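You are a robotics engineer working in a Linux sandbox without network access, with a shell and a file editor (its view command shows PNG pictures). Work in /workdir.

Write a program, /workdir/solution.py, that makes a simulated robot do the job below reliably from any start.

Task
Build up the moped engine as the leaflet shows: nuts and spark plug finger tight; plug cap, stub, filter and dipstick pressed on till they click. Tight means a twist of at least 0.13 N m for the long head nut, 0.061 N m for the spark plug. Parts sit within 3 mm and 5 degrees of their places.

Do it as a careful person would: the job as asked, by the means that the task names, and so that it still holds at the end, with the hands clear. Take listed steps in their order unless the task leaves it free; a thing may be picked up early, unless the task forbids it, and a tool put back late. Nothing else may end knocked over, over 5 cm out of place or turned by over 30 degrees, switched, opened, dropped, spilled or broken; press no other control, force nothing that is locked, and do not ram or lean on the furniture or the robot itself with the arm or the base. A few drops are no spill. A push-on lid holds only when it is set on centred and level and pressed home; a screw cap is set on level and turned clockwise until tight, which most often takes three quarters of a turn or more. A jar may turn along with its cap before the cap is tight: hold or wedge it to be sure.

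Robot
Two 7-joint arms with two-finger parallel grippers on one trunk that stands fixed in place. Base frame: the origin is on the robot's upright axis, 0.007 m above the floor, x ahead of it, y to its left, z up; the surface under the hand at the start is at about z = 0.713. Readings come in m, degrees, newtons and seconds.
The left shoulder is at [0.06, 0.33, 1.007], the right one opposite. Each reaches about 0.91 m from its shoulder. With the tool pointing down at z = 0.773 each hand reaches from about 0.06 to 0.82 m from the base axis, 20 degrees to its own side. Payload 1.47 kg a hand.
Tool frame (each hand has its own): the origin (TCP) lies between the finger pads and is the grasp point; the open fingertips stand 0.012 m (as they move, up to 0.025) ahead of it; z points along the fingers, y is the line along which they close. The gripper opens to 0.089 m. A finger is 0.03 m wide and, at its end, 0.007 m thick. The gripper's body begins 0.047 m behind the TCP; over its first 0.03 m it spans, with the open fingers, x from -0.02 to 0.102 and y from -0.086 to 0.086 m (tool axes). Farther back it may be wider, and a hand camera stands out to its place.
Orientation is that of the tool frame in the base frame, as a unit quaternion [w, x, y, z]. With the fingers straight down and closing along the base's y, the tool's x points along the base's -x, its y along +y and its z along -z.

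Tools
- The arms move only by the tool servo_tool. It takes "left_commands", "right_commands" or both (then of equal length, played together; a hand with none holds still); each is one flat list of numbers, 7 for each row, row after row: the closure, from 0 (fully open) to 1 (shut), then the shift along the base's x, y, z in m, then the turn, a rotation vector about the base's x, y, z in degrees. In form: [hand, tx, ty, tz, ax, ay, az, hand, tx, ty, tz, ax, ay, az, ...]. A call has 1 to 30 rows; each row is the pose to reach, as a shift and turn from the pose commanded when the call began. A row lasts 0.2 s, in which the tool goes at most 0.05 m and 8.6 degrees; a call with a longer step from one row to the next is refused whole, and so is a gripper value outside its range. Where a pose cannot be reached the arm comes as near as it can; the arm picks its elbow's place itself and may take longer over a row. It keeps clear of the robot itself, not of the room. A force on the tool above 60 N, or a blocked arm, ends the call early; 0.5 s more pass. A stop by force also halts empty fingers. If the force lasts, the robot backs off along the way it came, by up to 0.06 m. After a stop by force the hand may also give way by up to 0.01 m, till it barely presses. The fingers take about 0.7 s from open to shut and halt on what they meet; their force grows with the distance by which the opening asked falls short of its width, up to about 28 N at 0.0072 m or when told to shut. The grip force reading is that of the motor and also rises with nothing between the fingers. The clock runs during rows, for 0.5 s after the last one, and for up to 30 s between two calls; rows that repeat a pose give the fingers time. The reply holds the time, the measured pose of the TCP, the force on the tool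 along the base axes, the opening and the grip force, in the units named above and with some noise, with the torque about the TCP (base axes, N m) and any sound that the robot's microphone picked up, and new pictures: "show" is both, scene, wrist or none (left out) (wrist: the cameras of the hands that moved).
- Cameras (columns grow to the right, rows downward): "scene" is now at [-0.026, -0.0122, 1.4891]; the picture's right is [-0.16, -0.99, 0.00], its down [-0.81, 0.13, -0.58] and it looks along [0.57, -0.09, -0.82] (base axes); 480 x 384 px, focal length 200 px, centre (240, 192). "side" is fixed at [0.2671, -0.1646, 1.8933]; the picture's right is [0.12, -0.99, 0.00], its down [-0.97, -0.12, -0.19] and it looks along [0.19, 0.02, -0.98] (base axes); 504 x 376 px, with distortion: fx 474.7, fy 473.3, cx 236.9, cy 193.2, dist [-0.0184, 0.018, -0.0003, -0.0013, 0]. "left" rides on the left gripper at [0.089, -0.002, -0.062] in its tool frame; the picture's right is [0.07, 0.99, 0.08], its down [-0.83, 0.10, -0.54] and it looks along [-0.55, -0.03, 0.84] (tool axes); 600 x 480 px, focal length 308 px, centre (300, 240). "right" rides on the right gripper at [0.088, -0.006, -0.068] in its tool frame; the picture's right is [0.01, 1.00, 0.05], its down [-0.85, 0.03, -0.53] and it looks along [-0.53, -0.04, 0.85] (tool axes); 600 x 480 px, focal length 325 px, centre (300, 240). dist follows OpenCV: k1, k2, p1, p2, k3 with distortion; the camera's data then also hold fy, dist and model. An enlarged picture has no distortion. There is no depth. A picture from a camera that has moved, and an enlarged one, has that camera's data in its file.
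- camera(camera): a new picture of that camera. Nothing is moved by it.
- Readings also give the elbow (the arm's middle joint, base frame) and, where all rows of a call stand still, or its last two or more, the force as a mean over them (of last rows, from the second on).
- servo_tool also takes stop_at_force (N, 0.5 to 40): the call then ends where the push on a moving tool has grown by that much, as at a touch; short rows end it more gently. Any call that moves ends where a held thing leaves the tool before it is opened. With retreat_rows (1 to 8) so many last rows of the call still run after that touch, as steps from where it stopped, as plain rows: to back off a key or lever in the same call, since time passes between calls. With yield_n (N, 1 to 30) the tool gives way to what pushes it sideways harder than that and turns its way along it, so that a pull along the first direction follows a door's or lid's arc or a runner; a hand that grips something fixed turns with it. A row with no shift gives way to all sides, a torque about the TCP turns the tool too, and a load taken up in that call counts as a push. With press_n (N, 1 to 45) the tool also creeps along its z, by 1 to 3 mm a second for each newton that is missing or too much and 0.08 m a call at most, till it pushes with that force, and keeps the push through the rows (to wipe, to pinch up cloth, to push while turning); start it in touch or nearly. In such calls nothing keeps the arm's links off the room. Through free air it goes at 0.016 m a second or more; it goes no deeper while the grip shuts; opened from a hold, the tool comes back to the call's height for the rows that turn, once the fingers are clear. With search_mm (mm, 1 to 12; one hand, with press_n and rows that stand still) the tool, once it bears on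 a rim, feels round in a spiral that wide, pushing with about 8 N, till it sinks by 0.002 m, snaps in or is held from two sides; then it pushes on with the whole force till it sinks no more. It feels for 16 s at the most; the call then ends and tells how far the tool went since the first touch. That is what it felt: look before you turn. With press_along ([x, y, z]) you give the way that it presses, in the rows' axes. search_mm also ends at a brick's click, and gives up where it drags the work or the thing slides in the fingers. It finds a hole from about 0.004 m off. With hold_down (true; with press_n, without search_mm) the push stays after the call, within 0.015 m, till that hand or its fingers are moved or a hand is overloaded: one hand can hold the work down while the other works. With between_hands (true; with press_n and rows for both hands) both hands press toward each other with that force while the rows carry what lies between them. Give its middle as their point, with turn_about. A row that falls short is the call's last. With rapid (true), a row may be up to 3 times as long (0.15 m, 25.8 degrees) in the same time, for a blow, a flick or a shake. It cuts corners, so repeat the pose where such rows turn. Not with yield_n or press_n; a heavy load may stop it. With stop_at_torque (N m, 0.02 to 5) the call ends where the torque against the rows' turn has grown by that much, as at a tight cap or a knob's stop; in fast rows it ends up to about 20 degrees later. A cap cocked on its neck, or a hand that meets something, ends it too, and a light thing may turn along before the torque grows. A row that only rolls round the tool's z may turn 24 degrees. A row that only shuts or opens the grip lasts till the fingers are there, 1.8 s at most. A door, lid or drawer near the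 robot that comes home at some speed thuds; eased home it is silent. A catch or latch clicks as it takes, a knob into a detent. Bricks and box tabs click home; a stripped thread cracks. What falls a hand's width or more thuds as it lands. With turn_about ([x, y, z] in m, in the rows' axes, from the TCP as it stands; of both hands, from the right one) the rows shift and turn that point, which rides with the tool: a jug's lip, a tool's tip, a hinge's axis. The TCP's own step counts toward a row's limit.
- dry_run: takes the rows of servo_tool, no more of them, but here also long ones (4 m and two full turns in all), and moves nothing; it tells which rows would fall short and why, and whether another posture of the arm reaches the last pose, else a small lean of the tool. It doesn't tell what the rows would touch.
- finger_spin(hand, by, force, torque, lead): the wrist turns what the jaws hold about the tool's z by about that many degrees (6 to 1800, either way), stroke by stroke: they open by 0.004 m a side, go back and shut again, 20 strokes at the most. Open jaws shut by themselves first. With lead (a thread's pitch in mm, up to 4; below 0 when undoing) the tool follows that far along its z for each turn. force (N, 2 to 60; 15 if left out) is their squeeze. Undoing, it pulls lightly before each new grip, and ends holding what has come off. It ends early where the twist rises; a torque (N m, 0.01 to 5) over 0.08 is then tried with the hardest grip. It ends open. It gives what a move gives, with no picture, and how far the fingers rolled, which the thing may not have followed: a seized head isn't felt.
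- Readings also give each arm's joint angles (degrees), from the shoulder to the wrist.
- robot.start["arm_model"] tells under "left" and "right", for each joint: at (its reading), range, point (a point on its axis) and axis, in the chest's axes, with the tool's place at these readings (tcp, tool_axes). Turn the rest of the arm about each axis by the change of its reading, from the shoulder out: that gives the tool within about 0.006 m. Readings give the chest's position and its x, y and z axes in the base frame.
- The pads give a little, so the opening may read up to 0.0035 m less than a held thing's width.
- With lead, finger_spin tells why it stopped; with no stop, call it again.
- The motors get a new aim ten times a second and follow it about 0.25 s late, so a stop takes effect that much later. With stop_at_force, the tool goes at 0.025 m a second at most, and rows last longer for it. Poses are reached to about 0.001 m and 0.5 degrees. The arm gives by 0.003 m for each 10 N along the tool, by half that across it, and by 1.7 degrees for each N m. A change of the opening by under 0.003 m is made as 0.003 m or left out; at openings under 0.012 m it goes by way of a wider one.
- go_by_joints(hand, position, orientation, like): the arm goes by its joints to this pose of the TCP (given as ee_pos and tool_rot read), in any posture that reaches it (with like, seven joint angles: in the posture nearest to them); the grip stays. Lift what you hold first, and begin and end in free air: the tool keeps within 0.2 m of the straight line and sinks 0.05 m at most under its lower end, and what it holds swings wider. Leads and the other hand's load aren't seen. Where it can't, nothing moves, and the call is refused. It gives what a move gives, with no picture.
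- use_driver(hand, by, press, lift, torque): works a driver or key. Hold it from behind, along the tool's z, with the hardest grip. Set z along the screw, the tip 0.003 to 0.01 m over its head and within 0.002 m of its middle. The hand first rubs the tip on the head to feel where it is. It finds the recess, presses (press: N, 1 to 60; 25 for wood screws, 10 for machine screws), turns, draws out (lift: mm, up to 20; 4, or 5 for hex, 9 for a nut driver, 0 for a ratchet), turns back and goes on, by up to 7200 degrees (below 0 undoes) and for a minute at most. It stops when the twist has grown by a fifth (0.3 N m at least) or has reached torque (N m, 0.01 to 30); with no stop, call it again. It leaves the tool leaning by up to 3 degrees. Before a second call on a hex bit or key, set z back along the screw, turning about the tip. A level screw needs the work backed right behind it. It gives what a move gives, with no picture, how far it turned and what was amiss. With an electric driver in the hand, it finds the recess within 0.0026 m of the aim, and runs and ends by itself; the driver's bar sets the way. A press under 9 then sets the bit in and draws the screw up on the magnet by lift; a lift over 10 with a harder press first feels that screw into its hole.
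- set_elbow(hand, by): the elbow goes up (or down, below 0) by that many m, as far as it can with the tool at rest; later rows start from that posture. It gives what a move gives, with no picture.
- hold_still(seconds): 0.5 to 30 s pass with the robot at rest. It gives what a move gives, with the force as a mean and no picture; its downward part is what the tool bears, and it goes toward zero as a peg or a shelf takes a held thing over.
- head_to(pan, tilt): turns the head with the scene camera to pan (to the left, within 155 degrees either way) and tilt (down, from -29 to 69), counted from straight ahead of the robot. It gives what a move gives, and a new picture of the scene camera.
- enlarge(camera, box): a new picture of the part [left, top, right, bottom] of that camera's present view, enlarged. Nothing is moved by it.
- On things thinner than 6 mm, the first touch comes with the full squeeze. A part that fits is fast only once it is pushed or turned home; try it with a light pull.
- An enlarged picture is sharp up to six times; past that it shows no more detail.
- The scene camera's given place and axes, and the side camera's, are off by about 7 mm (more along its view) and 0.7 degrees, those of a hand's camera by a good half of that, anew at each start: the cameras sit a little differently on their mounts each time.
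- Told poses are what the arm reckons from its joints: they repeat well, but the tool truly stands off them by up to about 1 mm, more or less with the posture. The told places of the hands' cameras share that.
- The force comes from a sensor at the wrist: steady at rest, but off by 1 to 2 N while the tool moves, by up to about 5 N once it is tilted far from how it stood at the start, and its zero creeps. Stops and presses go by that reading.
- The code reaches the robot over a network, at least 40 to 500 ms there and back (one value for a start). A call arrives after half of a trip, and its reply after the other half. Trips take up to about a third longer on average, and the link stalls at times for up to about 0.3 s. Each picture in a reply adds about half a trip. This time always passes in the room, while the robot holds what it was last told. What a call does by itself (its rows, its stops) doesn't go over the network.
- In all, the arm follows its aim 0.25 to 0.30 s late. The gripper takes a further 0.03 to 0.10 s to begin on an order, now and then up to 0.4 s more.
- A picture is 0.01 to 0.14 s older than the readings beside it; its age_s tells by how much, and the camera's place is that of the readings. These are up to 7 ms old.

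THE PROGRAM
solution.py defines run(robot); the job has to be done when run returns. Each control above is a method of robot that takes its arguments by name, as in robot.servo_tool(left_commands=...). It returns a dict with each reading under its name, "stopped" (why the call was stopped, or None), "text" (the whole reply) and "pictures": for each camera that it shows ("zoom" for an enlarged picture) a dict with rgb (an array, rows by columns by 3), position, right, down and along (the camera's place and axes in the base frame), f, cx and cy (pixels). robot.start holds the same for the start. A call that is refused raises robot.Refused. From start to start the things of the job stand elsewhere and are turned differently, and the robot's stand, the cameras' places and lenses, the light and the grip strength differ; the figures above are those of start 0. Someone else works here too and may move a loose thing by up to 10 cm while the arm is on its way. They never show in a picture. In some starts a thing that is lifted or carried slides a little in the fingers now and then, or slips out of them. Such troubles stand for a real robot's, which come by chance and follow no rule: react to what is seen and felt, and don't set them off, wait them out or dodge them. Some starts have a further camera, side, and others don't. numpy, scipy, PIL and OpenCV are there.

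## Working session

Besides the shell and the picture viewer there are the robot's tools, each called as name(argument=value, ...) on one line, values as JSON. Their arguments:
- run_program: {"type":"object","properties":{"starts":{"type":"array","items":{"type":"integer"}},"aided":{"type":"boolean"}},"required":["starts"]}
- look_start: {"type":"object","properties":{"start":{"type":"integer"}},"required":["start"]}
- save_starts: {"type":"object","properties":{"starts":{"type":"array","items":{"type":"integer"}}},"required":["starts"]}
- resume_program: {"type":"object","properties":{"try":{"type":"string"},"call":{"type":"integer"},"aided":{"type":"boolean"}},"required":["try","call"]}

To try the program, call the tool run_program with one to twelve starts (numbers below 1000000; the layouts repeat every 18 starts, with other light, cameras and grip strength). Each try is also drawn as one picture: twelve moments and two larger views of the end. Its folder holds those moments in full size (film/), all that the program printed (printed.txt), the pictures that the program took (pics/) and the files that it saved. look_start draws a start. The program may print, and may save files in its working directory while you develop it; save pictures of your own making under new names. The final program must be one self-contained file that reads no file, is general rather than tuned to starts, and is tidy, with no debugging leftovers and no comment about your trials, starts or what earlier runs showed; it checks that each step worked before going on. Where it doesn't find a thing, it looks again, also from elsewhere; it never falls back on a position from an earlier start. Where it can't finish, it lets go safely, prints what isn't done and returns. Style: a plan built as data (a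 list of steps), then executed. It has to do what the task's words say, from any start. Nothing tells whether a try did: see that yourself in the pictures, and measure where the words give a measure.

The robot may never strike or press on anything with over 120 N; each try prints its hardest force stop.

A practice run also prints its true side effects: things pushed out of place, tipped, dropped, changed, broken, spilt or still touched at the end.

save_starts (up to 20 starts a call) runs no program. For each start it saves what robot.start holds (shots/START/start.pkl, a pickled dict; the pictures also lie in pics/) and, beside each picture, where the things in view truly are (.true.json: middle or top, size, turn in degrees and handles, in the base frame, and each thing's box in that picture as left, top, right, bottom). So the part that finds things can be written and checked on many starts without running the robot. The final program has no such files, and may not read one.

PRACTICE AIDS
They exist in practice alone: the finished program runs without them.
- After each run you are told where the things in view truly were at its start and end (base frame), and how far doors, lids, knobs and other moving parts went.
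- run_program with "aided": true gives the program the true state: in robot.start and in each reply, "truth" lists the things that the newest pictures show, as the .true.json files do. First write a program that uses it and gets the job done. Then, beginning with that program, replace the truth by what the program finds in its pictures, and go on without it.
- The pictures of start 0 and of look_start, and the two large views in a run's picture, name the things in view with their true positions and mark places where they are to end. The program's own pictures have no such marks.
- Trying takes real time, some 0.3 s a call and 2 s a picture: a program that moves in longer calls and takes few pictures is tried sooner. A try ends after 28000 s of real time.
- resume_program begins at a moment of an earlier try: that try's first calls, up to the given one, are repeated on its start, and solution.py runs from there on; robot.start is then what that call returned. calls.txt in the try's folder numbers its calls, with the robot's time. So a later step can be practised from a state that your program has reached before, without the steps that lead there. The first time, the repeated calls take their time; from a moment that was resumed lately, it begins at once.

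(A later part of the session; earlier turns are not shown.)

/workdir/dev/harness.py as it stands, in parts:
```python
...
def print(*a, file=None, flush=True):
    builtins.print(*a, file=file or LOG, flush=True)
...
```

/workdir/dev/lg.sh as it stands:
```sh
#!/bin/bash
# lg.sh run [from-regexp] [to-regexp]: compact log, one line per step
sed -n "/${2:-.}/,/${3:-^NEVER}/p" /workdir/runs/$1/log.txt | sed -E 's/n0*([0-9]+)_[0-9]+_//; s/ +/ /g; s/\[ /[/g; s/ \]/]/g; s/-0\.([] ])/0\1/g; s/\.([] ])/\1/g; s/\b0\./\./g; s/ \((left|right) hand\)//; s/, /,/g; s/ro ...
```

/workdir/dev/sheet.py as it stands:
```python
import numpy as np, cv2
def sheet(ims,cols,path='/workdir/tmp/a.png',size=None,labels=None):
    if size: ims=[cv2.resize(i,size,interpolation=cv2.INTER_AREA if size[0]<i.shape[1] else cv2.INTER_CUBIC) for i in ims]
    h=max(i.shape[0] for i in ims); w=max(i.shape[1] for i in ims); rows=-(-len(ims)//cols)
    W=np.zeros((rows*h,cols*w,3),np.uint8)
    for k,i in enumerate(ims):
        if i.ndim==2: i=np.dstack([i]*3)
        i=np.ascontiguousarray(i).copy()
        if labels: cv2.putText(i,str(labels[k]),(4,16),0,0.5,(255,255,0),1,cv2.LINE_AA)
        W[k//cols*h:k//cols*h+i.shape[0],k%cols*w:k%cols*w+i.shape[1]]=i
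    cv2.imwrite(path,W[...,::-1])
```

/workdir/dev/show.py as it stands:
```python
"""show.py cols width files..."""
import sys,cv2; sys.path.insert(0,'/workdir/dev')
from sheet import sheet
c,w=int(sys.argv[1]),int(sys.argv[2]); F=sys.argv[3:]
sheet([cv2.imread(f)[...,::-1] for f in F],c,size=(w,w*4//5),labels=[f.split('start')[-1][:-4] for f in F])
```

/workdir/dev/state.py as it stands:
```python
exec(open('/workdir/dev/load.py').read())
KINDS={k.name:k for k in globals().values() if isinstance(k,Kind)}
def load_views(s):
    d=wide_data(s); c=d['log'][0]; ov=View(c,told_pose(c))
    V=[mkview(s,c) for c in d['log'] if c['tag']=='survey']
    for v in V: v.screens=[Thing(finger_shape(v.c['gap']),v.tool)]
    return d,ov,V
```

View /workdir/tmp/a.png

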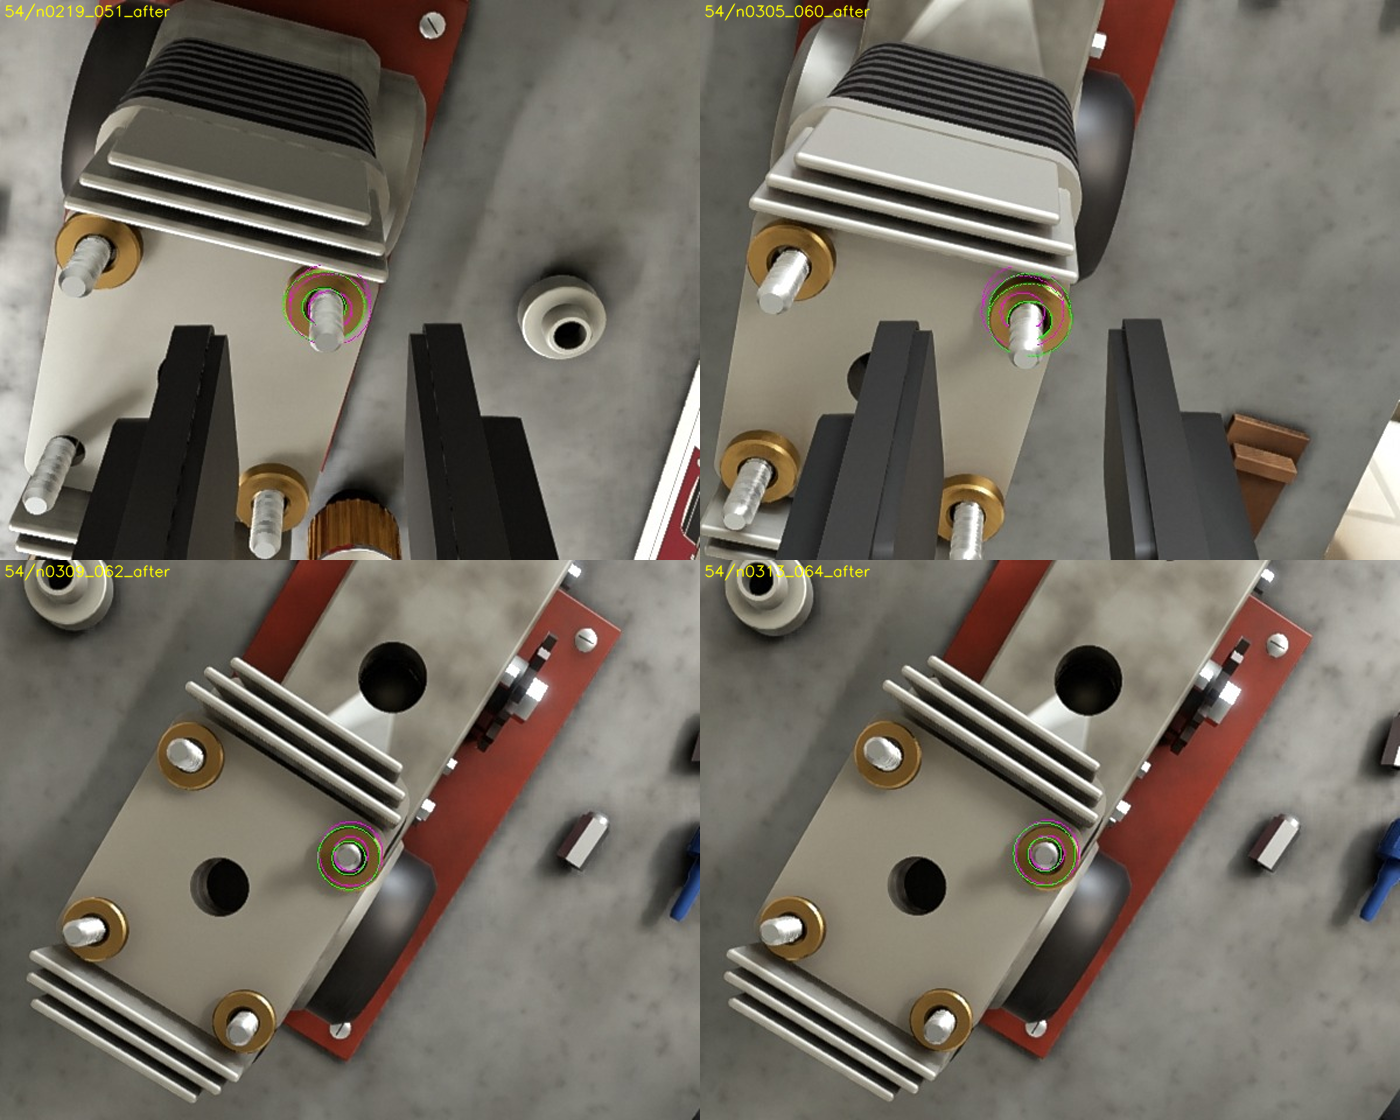

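```bash
cd /workdir && ls runs/029_start55/*locate.jpg | sed -n 5,12p;  F=$(ls runs/029_start55/*locate.jpg | sed -n 5,10p); python dev/show.py 3 520 $F; dev/lg.sh 029_start55 "STEP 4" "STEP 5" | cut -c1-1200; python - <<'EOF'
import pickle,numpy as np
np.set_printoptions(suppress=True,precision=3)
for s in (54,55):
  st=pickle.load(open(f'/workdir/runs/029_start{s}/state_0.pkl','rb'))
  for n,sz,T in st['parts']: print(s,n,T[:3,3])
EOF
```

```text
runs/029_start55/n0164_031_locate.jpg
runs/029_start55/n0170_033_locate.jpg
runs/029_start55/n0176_035_locate.jpg
runs/029_start55/n0194_039_locate.jpg
runs/029_start55/n0218_046_locate.jpg
runs/029_start55/n0241_053_locate.jpg
runs/029_start55/n0253_054_locate.jpg
runs/029_start55/n0298_055_locate.jpg

STEP 4 washer call 160 t 350.3 real 456;locate .62 [0 .2 0];plan ((1.34),'left',10,10);aside .07 0 1.38 left 10;hover .02;!washer has been moved.;locate .73 [.1 .2 0];plan ((1.27),'left',10,10);hover .05;!washer has been moved.;locate .72 [-.3 .2 0];plan ((1.33),'left',10,10);aside .12 0 1.48 left 10;hover .65;gripped 14.2 [.2 0 -2.9];grip .54 [-.2 -.2 .2] [-.5 1 .2];grip .74 [.5 .3 .2] [.4 .2 0];[189] F;locate .67 [.5 -.6 0];plan ((.06),'left',0,0);hover .62;[200] F;gripped 15.4 [0 -.4 1.4];grip .64 [-.7 .1 .3] [-.1 2.2 .2];engine .65 [.2 .9 .3];low 8.0 felt [.1 -.4 8.1];grip .78 [-.1 -.1 .1] [.1 .6 .1];engine .63 [.1 .7 .5];after .66 [.4 -.1 -2] .4;
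STEP 5 washer call 214 t 452.0 real 562;
54 cylinder barrel [ 0.394 -0.003  0.713]
54 base gasket [0.378 0.22  0.728]
54 copper head gasket [0.361 0.108 0.729]
54 gasket rest [0.37  0.164 0.713]
54 cylinder head [0.55  0.168 0.713]
54 air filter [ 0.625 -0.271  0.713]
54 washer [ 0.357 -0.403  0.729]
54 washer [ 0.359 -0.451  0.73 ]
54 washer [ 0.366 -0.488  0.729]
54 peg board [ 0.36  -0.423  0.709]
54 drilled block [ 0.475 -0.374  0.714]
54 wooden cube [ 0.635 -0.494  0.715]
54 plug cap [ 0.332 -0.268  0.724]
54 dipstick [ 0.365 -0.138  0.724]
54 spark plug [ 0.537 -0.539  0.726]
54 intake stub [ 0.689 -0.129  0.712]
54 head nut [ 0.497 -0.274  0.72 ]
54 head nut [ 0.423 -0.136  0.719]
54 head nut [ 0.39  -0.208  0.72 ]
54 head nut [ 0.661 -0.565  0.72 ]
55 cylinder barrel [0.43  0.151 0.715]
55 base gasket [0.307 0.076 0.732]
55 copper head gasket [0.307 0.188 0.732]
55 gasket rest [0.307 0.132 0.715]
55 cylinder head [0.513 0.287 0.715]
55 air filter [ 0.581 -0.101  0.715]
55 washer [ 0.275 -0.253  0.731]
55 washer [ 0.271 -0.206  0.731]
55 washer [ 0.279 -0.301  0.731]
55 peg board [ 0.392 -0.283  0.716]
55 drilled block [ 0.276 -0.312  0.735]
55 wooden cube [ 0.452 -0.356  0.715]
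55 plug cap [0.555 0.116 0.726]
55 dipstick [ 0.258 -0.142  0.725]
55 spark plug [0.539 0.002 0.728]
55 intake stub [ 0.244 -0.037  0.716]
55 head nut [ 0.598 -0.221  0.722]
55 head nut [ 0.301 -0.016  0.722]
55 head nut [ 0.565 -0.244  0.722]
55 head nut [ 0.55  -0.172  0.721]
```

View /workdir/tmp/a.png

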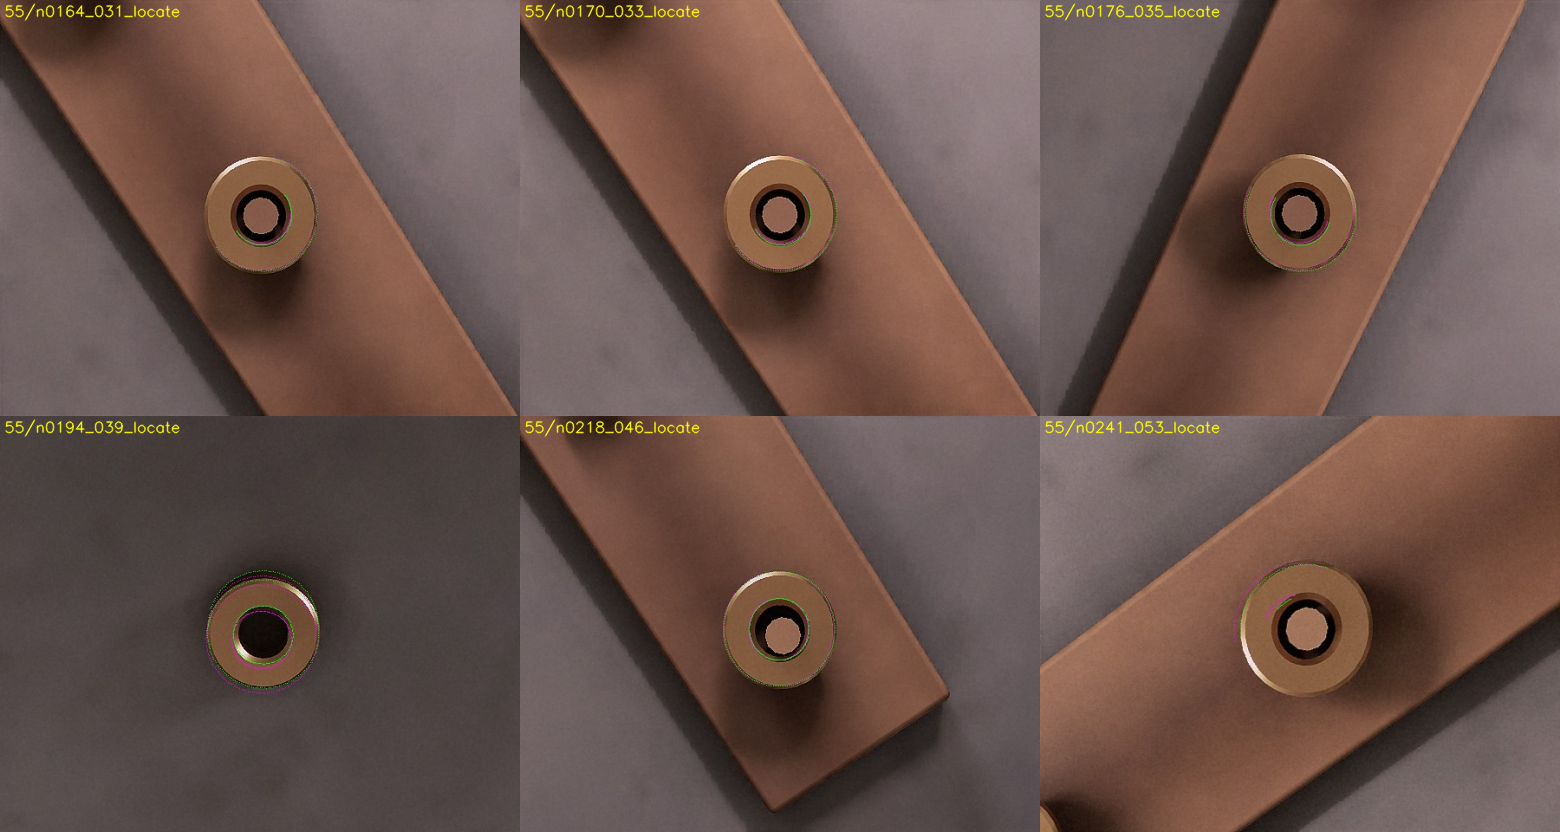

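```bash
cd /workdir && dev/lg.sh 029_start57 "STEP 1" | grep '!' | cut -c1-2200; echo; dev/lg.sh 029_start58 "STEP 2" | cut -c1-1500; echo;  dev/lg.sh 029_start63 "STEP 1" | grep '!' | cut -c1-2400
```

```text
STEP 8 head nut call 281 t 534.6 real 952;locate .75 [.9 -.6 0];plan None;aside .31 90 .54 right 30;hover .81;[291] F;gripped 26.5 [.8 0 -.3];grip .84 [0 0 -.8] [.4 -.1 .1];grip .79 [-.5 -.3 -.2] [0 .1 .1];[299] F;locate .71 [.4 .1 0];plan ((1.02),'right',54,36);hover .75;[311] F;gripped 15.0 [.2 .1 .5];[316] go_by_joints REFUSED;grip .80 [.2 -.2 -.5] [-.1 .1 0];engine .59 [.4 -.7 1.5];[322] F;low -3.5 felt [.2 -.5 6];grip .81 [-.1 0 -.1] [.1 .4 -.3];!there is no room for a hand.;!there is no room for a hand.;!there is no room for a hand.;locate .84 [-.9 1.2 0];plan ((.08),'left',10,10);hover .77;gripped 15.0 [.4 .2 -.1];grip .70 [0 .2 .7] [.2 -.3 0];engine .70 [-.1 -.2 .7];[343] F;low -3.5 felt [-.2 -.3 5.9];grip .77 [0 0 -.1] [.2 -.1 -.1];engine .67 [-.2 -.3 .8];after .67 [.1 -.1 5.9] .1;[352] 1160.0;[353] TIGHT | 1030.0;spun [.1 -.1 -5.9];engine .72 [-.1 -.2 .2];after .64 [-.1 0 .1] .3;
STEP 9 head nut call 356 t 797.5 real 1223;locate .71 [0 -.6 0];plan None;aside .27 -30 .41 right 30;hover .87;[366] F;gripped 15.8 [.2 -.2 1];grip .13 [-2.2 -.1 -11.1] [.5 15.5 -.4];grip .06 [-.3 .2 .5] [.2 -1.1 .3];[374] F;locate .73 [.5 .9 0];plan ((.87),'right',54,36);hover .77;[385] F;gripped 15.0 [0 .1 0];grip .65 [.8 -.7 -.6] [-2.5 -1.3 -3.5];engine .58 [.6 -.1 1.1];low 5.0 felt [.6 -1 6.6];grip .70 [0 .2 0] [-1.8 -.3 -2.9];!there is no room for a hand.;!there is no room for a hand.;!there is no room for a hand.;locate .76 [-.6 .6 0];plan ((.41),'right',10,10);hover .72;gripped 15.0 [.1 .2 .7];grip .69 [.6 -.3 -1.4] [0 .3 -.1];engine .74 [.3 -.3 1.6];[415] F;low -3.5 felt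 [.4 0 6.3];grip .68 [.1 -.1 -.1] [.1 0 0];!there is no room for a hand.;!there is no room for a hand.;!there is no room for a hand.;locate .78 [-.2 -.3 0];plan ((.28),'right',20,20);hover .76;gripped 15.0 [.4 .6 .1];grip .61 [.3 -.1 0] [.1 .3 0];engine .70 [.4 -.3 .9];[435] F;low -3.5 felt [0 -.1 7.5];grip .67 [.3 -.2 .2] [-.3 0 -.1];!there is no room for a hand.;!there is no room for a hand.;!there is no room for a hand.;locate .76 [0 -.4 0];plan ((.26),'right',20,20);hover .78;gripped 15.0 [-.3 -.4 -.6];grip .65 [0 -.1 .1] [-.1 -.1 .2];engine .73 [.1 -.3 1.5];[455] F;low -3.5 felt [.3 0 6.7];grip .69 [.3 -.2 .1] [0 -.3 0];!there is no room for a hand.;!there is no room for a hand.;!there is no room for a hand.;TROUBLE the head nut could not be fitted ['steps','do'];


STEP 2 copper head gasket call 105 t 241.1 real 301;locate .97 [.8 .3 0];plan ((.1),'left',0,0);hover .97;gripped 57.8 [-.3 .2 .2];[117] stopped: the held thing left the tool;!copper head gasket slipped out.;locate .07 [-6.1 1.6 -.2];leads [((.48),([.544,-.087,.733])),((.24),([.449,-.029,.734]))];locate .43 [-2.2 -3.4 0];locate .18 [-6.9 -7.5 0];leads [((.47),([.542,-.091,.732])),((.22),([.452,-.026,.735]))];locate .36 [3.1 1.9 0];locate .09 [.4 3 0];!no copper head gasket is to be seen.;leads [((.42),([.539,-.085,.736])),((.16),([.449,-.025,.735]))];locate .33 [6 -3.3 0];leads [((.82),([.544,-.09 ,.722])),((.38),([.542,-.09 ,.734]))];locate .00 [-2.6 -2 0];locate .35 [-.9 3.4 0];!no copper head gasket is to be seen.;leads [((.55),([.543,-.09 ,.732])),((.25),([.448,-.101,.735]))];locate .46 [4.2 .5 0];plan ((.4),'right',10,10);hover .42;gripped .0 [-.1 .1 .6];!fingers did not get the copper head gasket.;locate .43 [-2 2.5 0];leads [((.66),([.543,-.089,.729])),((.27),([.452,-.16 ,.734]))];locate .65 [2.1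 .2 0];plan ((.41),'left',10,10);hover .48;gripped .0 [-.3 0 -.1];!fingers did not get the copper head gasket.;locate .55 [2.8 -1.6 0];plan ((.2),'left',0,0);hover .42;gripped .0 [.1 -.2 2.1];!fingers did not get the copper head gasket.;locate .54 [4.7 .4 0];plan ((.2),'left',0,0);hover .44;gripped .0 [.3 -.5 2.3];!fingers did not get the copper head gasket.;locate .15 [6.3 7.6 0];leads [((.55),([.565,-.085,.731])),((.24),([.449,-.029,.733]))];locate .46 [2 .5 0];plan ((.24),'l

STEP 6 washer call 196 t 451.4 real 677;locate .72 [-.4 .4 0];plan ((.25),'left',10,10);hover .68;gripped 15.3 [0 .2 -3.4];grip .80 [0 .5 -.8] [.2 2.4 .1];engine .68 [-.1 -.1 0];low 12.0 felt [0 -.3 14.2];grip .76 [.2 0 -.1] [.2 0 .1];grip .78 [.3 0 .4] [.1 .3 0];engine .67 [.1 -.1 0];low 12.0 felt [.4 0 14.4];grip .77 [0 .1 0] [.2 0 .1];grip .79 [.1 .1 -.1] [.1 0 .1];engine .68 [.1 -.2 .1];[231] F;low 12.0 felt [.3 -.3 15.1];grip .78 [0 .1 -.4] [-.1 -.1 .1];[233] SANK | went: [-.0019,.0005,-.0012];searched [-.9 .5 14.1];grip .78 [-.3 -.3 .1] [-.1 .2 0];engine .70 [-1 .2 .7];low 12.0 felt [0 -.2 13.9];grip .78 [.1 0 0] [0 -.1 .1];!washer does not go on.;grip .78 [-.2 -.3 .1] [-.1 .2 0];grip .77 [-.1 0 .5] [0 .1 0];[248] F;locate .73 [.1 -.5 0];plan ((.21),'left',10,10);hover .68;[259] F;gripped 14.8 [-.3 .1 .2];grip .79 [0 -.1 -.3] [.1 2.9 0];engine .69 [-.8 .3 .5];low 8.5 felt [-.2 .4 9.9];grip .75 [.5 -.2 .3] [-.1 .5 0];engine .71 [.3 .1 -.3];after .82 [-.7 -.5 1.5] .4;
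STEP 10 head nut call 386 t 1092.7 real 1711;locate .78 [-.1 -.1 0];plan ((2.46),'right',0,90);aside .26 0 .35 right 0;hover .84;[396] F;gripped 14.8 [.3 0 .1];grip .87 [-.2 -.1 -.5] [0 .2 0];grip .88 [-.2 -.2 -.5] [0 0 -.1];[404] F;locate .83 [-.1 -.1 0];plan ((.95),'right',54,36);hover .78;[415] F;gripped 14.8 [.2 .5 -.2];grip .79 [-.4 .3 -.4] [.3 .2 -.1];engine .53 [-.9 -.5 -.2];[425] F;low -3.5 felt [.3 1 5.8];grip .77 [.2 -.3 .4] [.1 .4 0];!there is no room for a hand.;!there is no room for a hand.;!there is no room for a hand.;locate .89 [.4 -.1 0];plan ((.28),'right',20,20);hover .81;gripped 14.8 [-.1 .1 -.1];grip .67 [.1 .4 -.4] [-.2 -.1 .2];engine .73 [.1 -.1 -.2];[445] F;low -1.5 felt [-.1 .9 6.9];grip .64 [.4 .3 .7] [.4 -.3 -1.2];!there is no room for a hand.;!there is no room for a hand.;!there is no room for a hand.;locate .90 [-.6 -.5 0];plan ((.25),'right',20,20);hover .81;gripped 14.8 [-.1 .7 .5];grip .67 [-.2 -.4 .4] [0 -.3 -.2];engine .74 [.2 .2 -.4];[465] F;low -3.0 felt [0 .5 7.1];grip .64 [.1 .1 .3] [0 .1 0];!there is no room for a hand.;!there is no room for a hand.;!there is no room for a hand.;locate .89 [-.5 -.4 0];plan ((.25),'right',20,20);hover .81;gripped 14.8 [-.1 .3 .2];grip .67 [-.1 .3 0] [.1 .2 .1];engine .73 [0 -.1 -.2];[485] F;low -3.5 felt [.2 .9 7.2];grip .66 [.1 .2 .5] [-.1 -.3 .1];!there is no room for a hand.;!there is no room for a hand.;!there is no room for a hand.;TROUBLE the head nut could not be fitted ['steps','do'];
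```

```bash
cd /workdir && dev/lg.sh 029_start64 "STEP 1" | grep '!' | cut -c1-2600
```

```text
STEP 7 washer call 219 t 375.4 real 478;locate .87 [.7 .5 0];plan ((.21),'right',10,10);hover .54;gripped 15.8 [.2 .2 -3.1];grip .47 [-10.2 -.2 5.5] [0 23.3 0];engine .56 [-.2 .2 -.5];[238] F;low 12.0 felt [-.1 -.6 15.2];grip .45 [-8.8 .3 4.6] [2 10.5 -1.6];grip .21 [8.3 .1 9.8] [-.2 -4 .2];engine .49 [-.2 -.8 -1.6];[246] F;low 12.0 felt [.5 -.5 19.1];grip .13 [.9 -.1 -.2] [-.1 -1.1 .1];[248] SANK | went: [-.0041,-.0115,-.0114];searched [-2.1 -12.3 7.4];grip .21 [8.9 -.1 9.3] [.1 -3.7 -.1];engine .54 [-.5 -1.3 -1.4];[255] F;low 12.0 felt [.1 -.6 19.1];grip .42 [3.8 -.1 2.6] [-1.9 2.1 2];grip .10 [.8 -.1 0] [-.2 5.6 .3];engine .53 [.7 0 -1.6];[263] F;low 12.0 felt [0 .3 15.8];grip .41 [.5 0 -.7] [-.2 .2 .2];[265] SANK | went: [-.0026,-.0098,-.0098];searched [-1.9 -11.1 5.2];!washer does not go on.;grip .42 [.1 .3 -.9] [-.2 -.3 .2];[270] go_by_joints REFUSED;grip .16 [-8.8 -.6 10.8] [.3 9.7 -.4];[273] F;locate .21 [-9.4 1.4 0];leads [((.41),([.491,.046,.735])),((.32),([.415,.291,.737]))];locate .43 [-2.3 -2.8 0];locate .15 [2.5 .3 0];leads [((.69),([.492,.041,.721])),((.35),([.416,.291,.735]))];locate .87 [1.7 1.2 0];plan ((.17),'right',10,10);hover .68;[344] F;gripped .0 [.3 0 -2.3];!fingers did not get the washer.;locate .00 [-1.2 -8.1 0];leads [((.42),([.419,.29 ,.737])),((.31),([.398,.279,.737]))];locate .19 [-1.9 2.9 0];locate .17 [-3.3 6.9 0];leads [((.66),([.428,.011,.721])),((.33),([.416,.291,.736]))];locate .61 [1 .8 0];plan ((.15),'left',10,10);hover .48;[416] F;gripped 14.6 [.2 -.1 -1.2];grip .59 [.1 -.2 0] [-.1 1.2 0];engine .52 [.4 0 -.1];low 9.5 felt [0 0 10];grip .61 [.4 -.2 0] [.5 -.5 -.1];engine .52 [.4 -.2 -.2];after .63 [-.2 -.1 .7] .5;
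STEP 13 plug cap call 669 t 1766.0 real 2235;locate .95 [.1 -1.1 0];plan ((1.22),'right',54,36);hover .94;gripped 20.6 [-.6 -1.1 .4];grip .95 [-.3 .1 1.3] [0 -1 .1];engine .59 [1.6 .3 -1.5];[688] F;low -3.5 felt [.4 1.5 5.9];grip .94 [-.2 -.1 .2] [0 -.2 .1];pushed [1.4 1.7 -.5];!there is no room for a hand.;!there is no room for a hand.;!there is no room for a hand.;locate .74 [-.1 0 .1];plan ((.23),'right',20,21);hover .70;gripped 20.6 [.2 .3 .3];grip .83 [.5 0 0] [-.3 .8 -.2];engine .63 [2.6 2.3 -1.7];[709] F;low -3.5 felt [0 0 .1];grip .84 [.1 -.1 .1] [.1 0 .1];!there is no room for a hand.;!there is no room for a hand.;!there is no room for a hand.;locate .70 [.2 .1 -.1];plan ((.2),'right',20,20);hover .83;gripped 20.6 [.4 0 -.2];grip .80 [.4 -.1 -.1] [.2 -.5 0];engine .61 [3.1 2.3 -1.6];[729] F;low -3.5 felt [0 -.4 .1];grip .81 [0 0 0] [.2 0 0];!there is no room for a hand.;!there is no room for a hand.;!there is no room for a hand.;locate .65 [.1 .2 0];plan ((.33),'right',10,10);hover .88;gripped 20.6 [.2 0 .5];grip .84 [-.2 -.1 -.4] [0 -.3 0];engine .61 [2.6 2.2 -1.7];[749] F;low -3.5 felt [.2 -.3 0];grip .86 [.1 -.1 .2] [.1 0 .1];!there is no room for a hand.;!there is no room for a hand.;!there is no room for a hand.;TROUBLE the plug cap could not be fitted ['steps','do'];
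```

```bash
cd /workdir && cat dev/m_x.py; cat dev/t_find.py dev/fake.py dev/par.sh; ls data; ls runs/029_start55/pics | head -50 | tr '\n' ' '; cat runs/029_start55/pics/$(ls runs/029_start55/pics | grep json | grep right | sed -n 3p) | head -c 600
```

```text
def run(robot):
    job = begin(robot); b = job.bench; arm = job.arms[1]; arm.closure = closure(arm.gap); T0 = arm.tool; g0 = arm.gap
    part = b.all_of(BASE_GASKET)[0]; part.pose = shift(0.396, 0.375, b.height) @ turn(Z, heading(T0[:, 0]))
    def rep(tag): print(tag, ((arm.tool - T0)[:3, 3] / MM).round(1), arm.force, round(arm.gap / b.size, 1))
    def see():
        arm.move(raised(T0, .04)); v = [arm.look(part.middle + grid(.05, .05))]
        fit = b.recognise(part.kind, part.middle, v, [(0, 0)], 12 * MM, []); note('see', part, fit, v); return fit
    for mode in ('press3', 'press8', 'press15', 'touch'):
        fit = see(); part.pose = fit.pose
        yaw = min((heading(fit.pose[:, 0]) + k for k in (0, 180)), key=lambda y: norm(hand_pose(y, 0)[:3, :3] - T0[:3, :3]))
        T = shift(*fit.pose[:2, 3], T0[2, 3]) @ hand_pose(yaw, 0)
        arm.move(T); arm.feel(raised(T, -.01), 3, .008); rep('touch')
        if mode == 'touch': arm.set_gap(50 * b.size)
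        else:
            arm.bear_down(int(mode[5:]), 5); rep('pressed'); arm.closure = closure(50 * b.size); arm.bear_down(int(mode[5:]), 8)
        rep(mode); note('grip', part, None, [arm.look(part.middle + grid(.05, .05))])
        arm.straight(raised(T, .02), .02); rep('lifted'); note('lift', part, None, [arm.look(part.middle + grid(.05, .05))])
        arm.feel(raised(T, -.01), 3, .008); arm.set_gap(g0)
exec(open('/workdir/dev/state.py').read())
cv2.setNumThreads(1)
TRUE.update({'drilled block':'drilled wooden block','wooden cube':'dipstick block','peg board':'washer peg board','gasket rest':'gasket rest'})
for s in map(int,sys.argv[1:]):
    d,ov,V=load_views(s); t0=time.time(); b=pickle.load(open(f'data/bench_{s}.pkl','rb')); out=str(s); FF={}; f0=b.find
    def find(kind,v,n): FF[kind.name]=f0(kind,v,n); return FF[kind.name]
    b.find=find; b.find_kit(V)
    for kind,n in KIT:
        F=FF.get(kind.name,[Fit(0,1,1)]); P=b.all_of(kind); tr=[t['centre'] for t in d['truth'] if t['name']==TRUE[kind.name]]
        err=max([min(norm(p.middle-t) for p in P) for t in tr]+[0]) if P else 1
        if err>.004 or not F or F[:n][-1].score<.3 or (len(F)>n and F[n].score>F[n-1].score-.15): out+=f" | {kind.name.split()[-1][:4]} {F[:n][-1].score if F else 0:.2f}/{F[n].score if len(F)>n else 0:.2f}"+(f' ERR {err*1000:.0f}' if err>.004 else '')
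    print(out.replace('0.','.'),f't{time.time()-t0:.0f}',flush=True)
    pickle.dump([(t.kind.name,t.pose) for t in b.parts],open(f'data/parts_{s}.pkl','wb'))
exec(open('/workdir/dev/state.py').read())
class Fake:
    class Refused(Exception): pass
    def __init__(s,start): s.start=start
def fake_job(s):
    d=wide_data(s); job=Job(Fake(d['start'])); b0=pickle.load(open(f'/workdir/data/bench_{s}.pkl','rb')); b=job.bench
    for k in('table','walls','leaflet','size'): setattr(b,k,getattr(b0,k))
    b.engine=Thing(Shape(**ENGINE,size=b.size),b0.engine.pose)
    b.parts=[Thing(b.shape(KINDS[n]),T,KINDS[n]) for n,T in pickle.load(open(f'/workdir/data/parts_{s}.pkl','rb'))]
    for a in job.arms:
        def swing(goal,a=a):
            a.joints=goal; a.tool=a.chain.forward(goal[None])[0][0]; a.swings+=1
        a.swing=swing; a.swings=0
    return job
#!/bin/bash
(python $1 18 19 20 21 22 23 24 25 26 > tmp/o1 2>&1 & python $1 27 28 29 30 31 32 33 34 35 > tmp/o2 2>&1; wait; cat tmp/o1 tmp/o2)
bench_18.pkl
bench_19.pkl
bench_20.pkl
bench_21.pkl
bench_22.pkl
bench_23.pkl
bench_24.pkl
bench_25.pkl
bench_26.pkl
bench_27.pkl
bench_28.pkl
bench_29.pkl
bench_30.pkl
bench_31.pkl
bench_32.pkl
bench_33.pkl
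bench_34.pkl
bench_35.pkl
cal.pkl
engine.pkl
fingers.pkl
parts_18.pkl
parts_19.pkl
parts_20.pkl
parts_21.pkl
parts_22.pkl
parts_23.pkl
parts_24.pkl
parts_25.pkl
parts_26.pkl
parts_27.pkl
parts_28.pkl
parts_29.pkl
parts_30.pkl
parts_31.pkl
parts_32.pkl
parts_33.pkl
parts_34.pkl
parts_35.pkl
survey_18.pkl
survey_19.pkl
survey_20.pkl
survey_21.pkl
survey_22.pkl
survey_23.pkl
survey_24.pkl
survey_25.pkl
survey_26.pkl
survey_27.pkl
survey_28.pkl
survey_29.pkl
survey_30.pkl
survey_31.pkl
survey_32.pkl
survey_33.pkl
survey_34.pkl
survey_35.pkl
wide_18.pkl
wide_19.pkl
wide_20.pkl
wide_21.pkl
wide_22.pkl
wide_23.pkl
wide_24.pkl
wide_25.pkl
wide_26.pkl
wide_27.pkl
wide_28.pkl
wide_29.pkl
wide_30.pkl
wide_31.pkl
wide_32.pkl
wide_33.pkl
wide_34.pkl
wide_35.pkl
zoom_air_filter.pkl
zoom_base_gasket.pkl
zoom_copper_head_gasket.pkl
zoom_cylinder_head.pkl
zoom_dipstick_block.pkl
zoom_drilled_wooden_block.pkl
zoom_finned_cylinder_barrel.pkl
zoom_gasket_rest.pkl
zoom_intake_stub.pkl
zoom_long_head_nut.pkl
zoom_oil_dipstick.pkl
zoom_spark_plug.pkl
zoom_spark_plug_cap.pkl
zoom_thick_washer.pkl
000_left.json 000_left.png 000_right.json 000_right.png 000_scene.json 000_scene.png 000_side.json 000_side.png 001_scene.json 001_scene.png 005_scene.json 005_scene.png 010_right.json 010_right.png 014_right.json 014_right.png 016_right.json 016_right.png 019_right.json 019_right.png 021_right.json 021_right.png 024_right.json 024_right.png 027_right.json 027_right.png 029_right.json 029_right.png 036_left.json 036_left.png 040_left.json 040_left.png 043_left.json 043_left.png 045_left.json 045_left.png 048_left.json 048_left.png 050_left.json 050_left.png 053_left.json 053_left.png 055_left.json 055_left.png 061_zoom.json 061_zoom.png 064_zoom.json 064_zoom.png 074_zoom.json 074_zoom.png {"position":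 [0.6355, -0.4148, 1.1525], "right": [-0.0026, -0.9981, -0.0623], "down": [-1.0, 0.0024, 0.0033], "along": [-0.0032, 0.0623, -0.9981], "f": 372.5, "cx": 300.0, "cy": 240.0, "age_s": 0.023}
```

```bash
cd /workdir && F=$(ls runs/029_start64/n02[2-4]*.jpg | grep -v engine | head -6); python dev/show.py 3 520 $F
```

```text
(no output)
```

View /workdir/tmp/a.png

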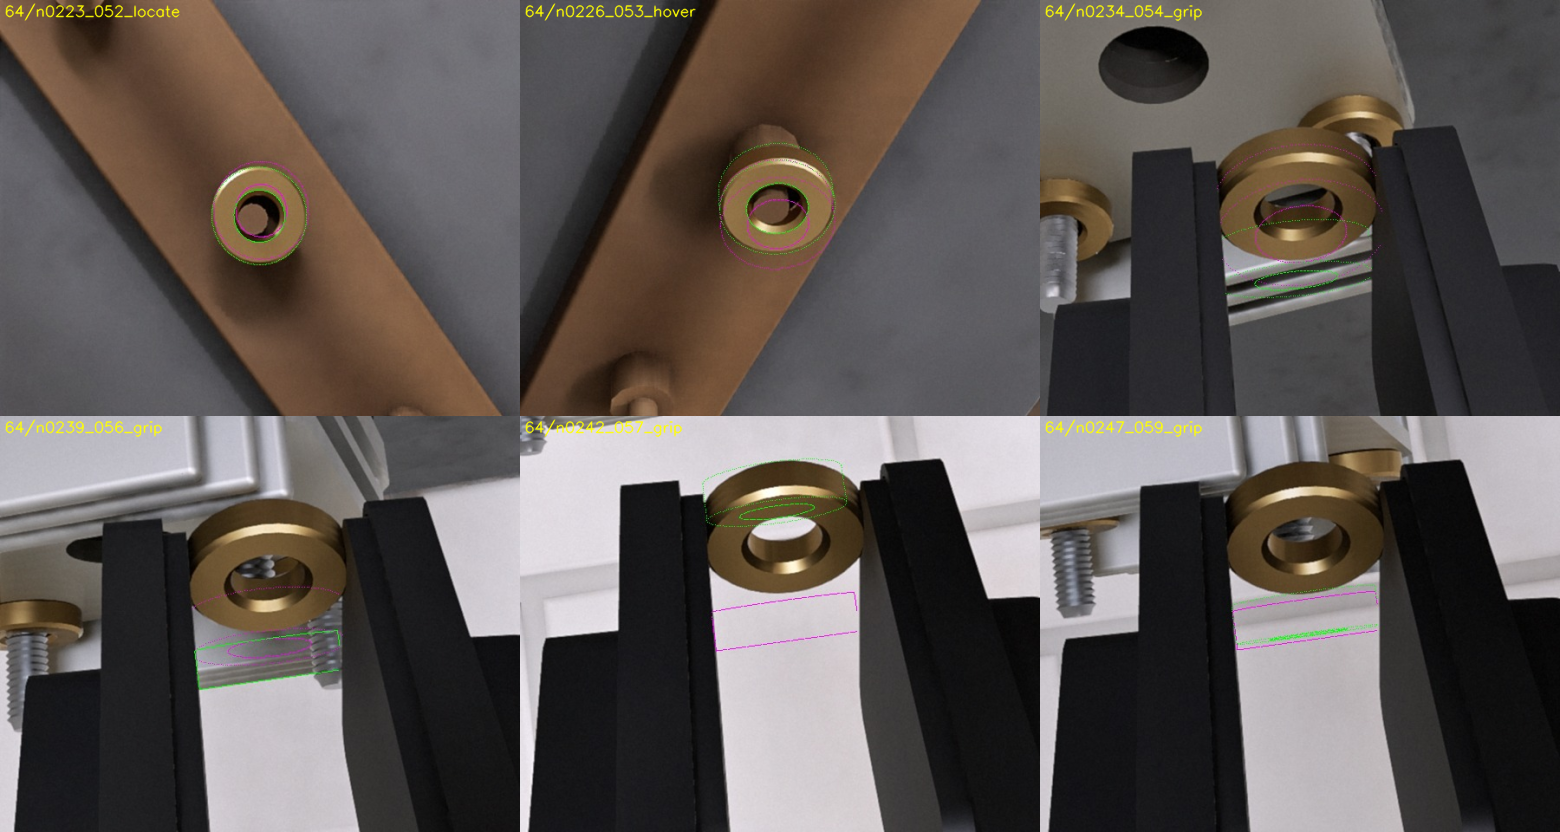

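```bash
cd /workdir && cat dev/state.py; python - <<'EOF'
import pickle,numpy as np,glob
np.set_printoptions(suppress=True,precision=1,linewidth=200)
for r in sorted(glob.glob('runs/02[5-9]_start*')):
    try: st=pickle.load(open(r+'/state_0.pkl','rb'))
    except: continue
    tr={}
    for f in sorted(glob.glob(r+'/n*.pkl'))[:14]:
        for t in pickle.load(open(f,'rb'))['truth'] or []: tr.setdefault(t['name'],t)
    if r.endswith('64'): print({k:v for k,v in tr.items() if 'engine' in k or 'crank' in k or 'barrel' in k}, list(tr))
    P={n:T for n,s,T in st['parts']}; out=''
    for n,m,h in(('cylinder barrel','finned cylinder barrel',33),('cylinder head','cylinder head',16),('air filter','air filter',23)):
        if m in tr: out+=f" {n[-4:]} {((P[n][:3,3]+[0,0,h*st['size']])-tr[m]['centre'])*1e3}"
    b=tr.get('finned cylinder barrel')
    print(r[5:],round(st['size']*1e3,3),b and round(max(b['size'])/.0962,3),out,[ (a[1][:3,3]*1e3) for a in st['arms']])
EOF
```

```text
exec(open('/workdir/dev/load.py').read())
KINDS={k.name:k for k in globals().values() if isinstance(k,Kind)}
def load_views(s):
    d=wide_data(s); c=d['log'][0]; ov=View(c,told_pose(c))
    V=[mkview(s,c) for c in d['log'] if c['tag']=='survey']
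    for v in V: v.screens=[Thing(finger_shape(v.c['gap']),v.tool)]
    return d,ov,V
025_start21 1.012 1.008  rrel [ 0.5 -0.5 -1. ] head [ 1.5 -0.1 -1.6] lter [ 0.6 -0.4 -0.7] [array([-1.1, -4.8,  2.6]), array([-0.8,  1.9, -2.8])]
025_start24 1.025 1.019  rrel [ 0.1 -0.2 -1.1] head [-0.1 -0.  -0.5] lter [ 0.8 -0.3 -1. ] [array([ 0.4, -2.3,  2.8]), array([ 2.7, -2.8,  8.1])]
025_start25 1.027 1.029  rrel [ 0.2 -1.  -0. ] head [ 0.6 -0.5  0.3] lter [ 1.  -0.8  0.7] [array([-0.8, -0.2, -0.3]), array([ 0.5, -3.1, -6.1])]
025_start29 0.955 0.956  rrel [-0.4  0.4 -0.1] head [-0.1  0.5 -0.5] lter [-0.2  0.5 -0.6] [array([-1. , -2.8,  7.4]), array([0.5, 2.5, 9.3])]
025_start31 0.968 0.967  rrel [ 0.6 -1.6 -2. ] head [ 0.7 -0.5 -2.1] lter [ 0.3 -1.7 -2.8] [array([ 3. , -2.8, 12.3]), array([ 1.8, -5.6,  5.6])]
025_start34 0.93 0.925  rrel [ 0.5 -1.2 -1.5] head [ 1.  -0.8 -0.4] lter [ 1.3 -1.9 -1.8] [array([6.1, 1.3, 5.2]), array([-2.8, -5. ,  2.1])]
026_start38 1.014 1.008  rrel [-0.3  0.   0.1] head [-0.3 -0.2 -0.2] lter [-0.2 -0.4 -0. ] [array([-0.4, -3.9,  3.1]), array([ 3.7,  2.1, -6.5])]
026_start44 1.024 1.019  rrel [-0.2  0.2  0.8] head [-0.7  0.4  0.1] lter [-0.7  0.4  0.4] [array([-0.5,  1.7, -3.6]), array([-1.6,  1.3, -1.8])]
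027_start36 1.042 1.04  rrel [-0.7  0.6 -0.1] head [-1.9  0.5 -0.8] lter [-0.5 -0.1 -0.5] [array([ 0.6, -2.5,  3.5]), array([-0.4, -2.1, -0.3])]
027_start37 1.04 1.04  rrel [ 0.  -0.7  1. ] head [-0.  -0.2  0.3] lter [-0.5 -0.8  0.7] [array([-2.1, -1.8,  5.1]), array([ 1.8, -2.1, 10.1])]
027_start39 1.015 1.008  rrel [-0.8  0.   0.6] head [-0.   0.8  0.3] lter [ 0.5  1.  -0.3] [array([-0.7,  0.4, -7.6]), array([ 2. , -3.8, -2.1])]
027_start40 0.937 0.936  rrel [ 0.7 -0.4 -0.2] head [ 0.1 -0.8 -0.4] lter [ 0.2 -0.8 -0.4] [array([-2.1,  0.6, -8.1]), array([-0.4,  0.6, -4.2])]
027_start41 0.945 0.946  rrel [ 0.8 -0.3 -0.4] head [ 0.9  0.3 -0.9] lter [ 0.9 -0.5 -0.4] [array([-1.6, -1.2, -1.5]), array([-2.5,  1.1,  1.2])]
027_start45 0.999 0.998  rrel [-0.8  0.1 -0. ] head [-0.8 -0.2  1.1] lter [-0.6 -0.3 -0.6] [array([-1.5, -2.3,  0.3]), array([-0.7,  0. ,  4.9])]
027_start46 0.94 0.936  rrel [-1.8 -1.3  0.1] head [-2.1 -0.7  0.1] lter [-0.9  0.5  0.1] [array([-4.7, -1. ,  2.2]), array([-1.1, -2.1,  3.1])]
027_start48 0.943 0.946  rrel [-0.7  0.8 -0.4] head [-0.7  0.6 -0.8] lter [-1.1  0.8  0.5] [array([-2.5,  3.7, -2.6]), array([-1.1, -1.2,  5.2])]
027_start49 0.961 0.967  rrel [-0.3  1.5  1.1] head [0.3 0.7 0.8] lter [ 0.5  0.6 -2.1] [array([ 0.9, -3. , -3.9]), array([ 1.5,  0. , -1.4])]
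029_start54 1.043 1.04  rrel [-1.1 -0.7  0.4] head [-1.1 -1.   0.1] lter [-1.3 -1.2  0.4] [array([ 0.4, -1.8, -8.5]), array([-3.5, -0.7,  3.2])]
029_start55 1.04 1.04  rrel [-0.1 -0.2  0.6] head [-0.1  0.2 -0.5] lter [ 0.  -0.3  0.3] [array([ 0.5, -0.6,  6.1]), array([ 2. , -5. ,  1.9])]
029_start57 1.012 1.008  rrel [-0.5  0.  -0.4] head [ 0.1  0.8 -0.7] lter [-0.3  0.6 -0.7] [array([-0.2,  0.1,  3.6]), array([ 3.6, -1.2,  1.2])]
029_start58 0.934 0.936  rrel [ 0.3  0.  -0.1] head [ 0.   0.1 -0.2] lter [ 0.  -0.1 -0.5] [array([-1.4, -0.4,  3.2]), array([-1. , -2.4, -4.9])]
029_start59 0.945 0.946  rrel [ 0.6 -0.1 -0.3] head [0.5 0.4 0.1] lter [ 0.1 -0.2 -0. ] [array([-0.6, -2.7, -4.9]), array([ 2.5, -1.1, -4.6])]
029_start63 0.997 0.998  rrel [ 0.4 -0.3  0.3] head [ 0.5 -0.9  0.6] lter [ 0.5 -0.5 -0.4] [array([ 1.2,  2. , -0.3]), array([ 2.5, -1.3,  7.7])]
{'finned cylinder barrel': {'name': 'finned cylinder barrel', 'centre': [0.7, 0.463, 0.75], 'size': [0.09, 0.056, 0.062], 'yaw': -159.0, 'tilt': 0, 'foot_top_z': [0.719, 0.781]}} ['base gasket', 'finned cylinder barrel', 'copper head gasket', 'cylinder head', 'thick washer', 'long head nut', 'spark plug', 'spark plug cap', 'intake stub', 'air filter']
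029_start64 0.938 0.936  rrel [-2.  -1.9  3.8] head [-2.1 -1.1  3.1] lter [-1.5  0.2  2.3] [array([-2.9, -0.9,  2.6]), array([5.9, 0.3, 5.5])]
029_start66 0.944 0.946  rrel [ 0.3  0.1 -0.1] head [ 0.5  0.6 -0.7] lter [-0.3 -0.1  0.2] [array([-0.7,  0.2,  6.7]), array([ 2.3, -4.9, -2.9])]
029_start67 0.963 0.967  rrel [-0.8 -0.   0.3] head [ 0.1 -0.4  0.5] lter [-0.7 -0.4 -0. ] [array([-6.6, -4. ,  6.1]), array([ 0.6, -1.2,  1.2])]
```

```bash
cd /workdir && ls -d runs/028*; head -3 runs/028*/calls.txt; head -c 1500 runs/028*/log.txt; head -2 runs/028*/spy.txt | cut -c1-400; ls runs/028*/ | head -40 | tr '\n' ' '; python dev/show.py 3 520 $(ls runs/028*/*.jpg | head -6)
```

```text
runs/028_start41
1 1.2 s head_to
2 5.4 s go_by_joints
3 9.6 s go_by_joints
  n0047_001_see 0.93 [0.5 0.1 0.1] 
  [49] row 5 (left hand): F
touch [ 0.3  0.5 -4.3] [-0.1  0.1  0. ] 67.7
pressed [ 0.4  0.5 -4.3] [-1.43  0.03  3.28] 67.7
press3 [0.4 0.7 0.5] [-0.12 -0.18  4.16] 45.7
lifted [-0.2 -0.2 18.5] [-0.1  0.1 -0.4] 50.1
  [55] row 15 (left hand): F
  n0058_004_see 0.94 [-1.1  1.1 -0.1] 
  [60] row 5 (left hand): F
touch [-1.1  1.1 -4.7] [0.  0.2 0.2] 67.7
pressed [-0.7  1.  -5. ] [-1.36 -0.1   6.64] 68.6
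press8 [1.  1.7 0.1] [0.24 0.19 8.48] 47.7
  [64] row 3 (left hand): the held thing left the tool
lifted [-1.1  0.9 20.3] [ 0.1  0.1 -0.1] 50.3
  [68] row 15 (left hand): F
  n0071_007_see 0.95 [-0.2 -0.7 -0.1] 
  [73] row 5 (left hand): F
touch [-1.8  0.6 -4.4] [ 0.  -0.1  0.8] 68.6
pressed [-0.7  1.4 -4.1] [-4.61  1.3  14.49] 65.2
press15 [ 2.3  0.9 -0.4] [-0.85 -0.89 15.17] 47.4
  [77] row 4 (left hand): the held thing left the tool
lifted [-0.9  0.4 20.2] [-0.1  0.1 -0.4] 50.3
  [81] row 15 (left hand): F
  n0084_010_see 0.93 [-0.2 -2.   0.1] 
  [86] row 5 (left hand): F
touch [-1.8 -0.7 -4.1] [-0.1  0.3  0.5] 68.3
touch [ 0.3 -0.8 -0.4] [-0.6  -0.4   7.31] 50.3
lifted [-3.5 -0.9 15.9] [-0.2  0.2 -0.5] 49.4
  [91] row 13 (left hand): F
45 260.9 hold_still {'seconds': 0.5} -> {'ee_pos': [0.2397, -0.3199, 1.1499], 'tool_rot': [0.001, 1.0, 0.0, 0.001], 'wrist_force': [0.2, 0.1, -0.1], 'mean force': [0.24, 0.13, -0.11], 'torque': [-0.02, 0.04, 0.0], 'finger_gap': 0.0888, 'grasp_force': 0.0, 'joint angles': [3.1, -53.1, 0.1, 126.5, 0.0, 106.5, 3.2]} {}
46 263.4 servo_tool {'stop_at_force': 15, 'left_commands': ([0.2785, 0.0, 0.0, 0.04, 0.0, 0.0, 0.0], 9)} -> {'ee_pos': [0.3961, 0.3749, 0.7819], 'tool_rot': [0.002, 0.108, 0.994, 0.001], 'wrist_force': [-0.2, 0.1, -0.3], 'torque': [-0.02, -0.03, 0.0], 'finger_gap': 0.064, 'grasp_force': 0.0, 'joint angles': [-1.0, -2.1, -6.7, 155.9, -0.6, 26.0, 160.4]} {}
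calls.txt film film.png log.txt n0047_001_see.jpg n0047_001_see.pkl n0052_002_grip.jpg n0052_002_grip.pkl n0054_003_lift.jpg n0054_003_lift.pkl n0058_004_see.jpg n0058_004_see.pkl n0063_005_grip.jpg n0063_005_grip.pkl n0067_006_lift.jpg n0067_006_lift.pkl n0071_007_see.jpg n0071_007_see.pkl n0076_008_grip.jpg n0076_008_grip.pkl n0080_009_lift.jpg n0080_009_lift.pkl n0084_010_see.jpg n0084_010_see.pkl n0088_011_grip.jpg n0088_011_grip.pkl n0090_012_lift.jpg n0090_012_lift.pkl pics printed.txt solution.py spy.txt 
```

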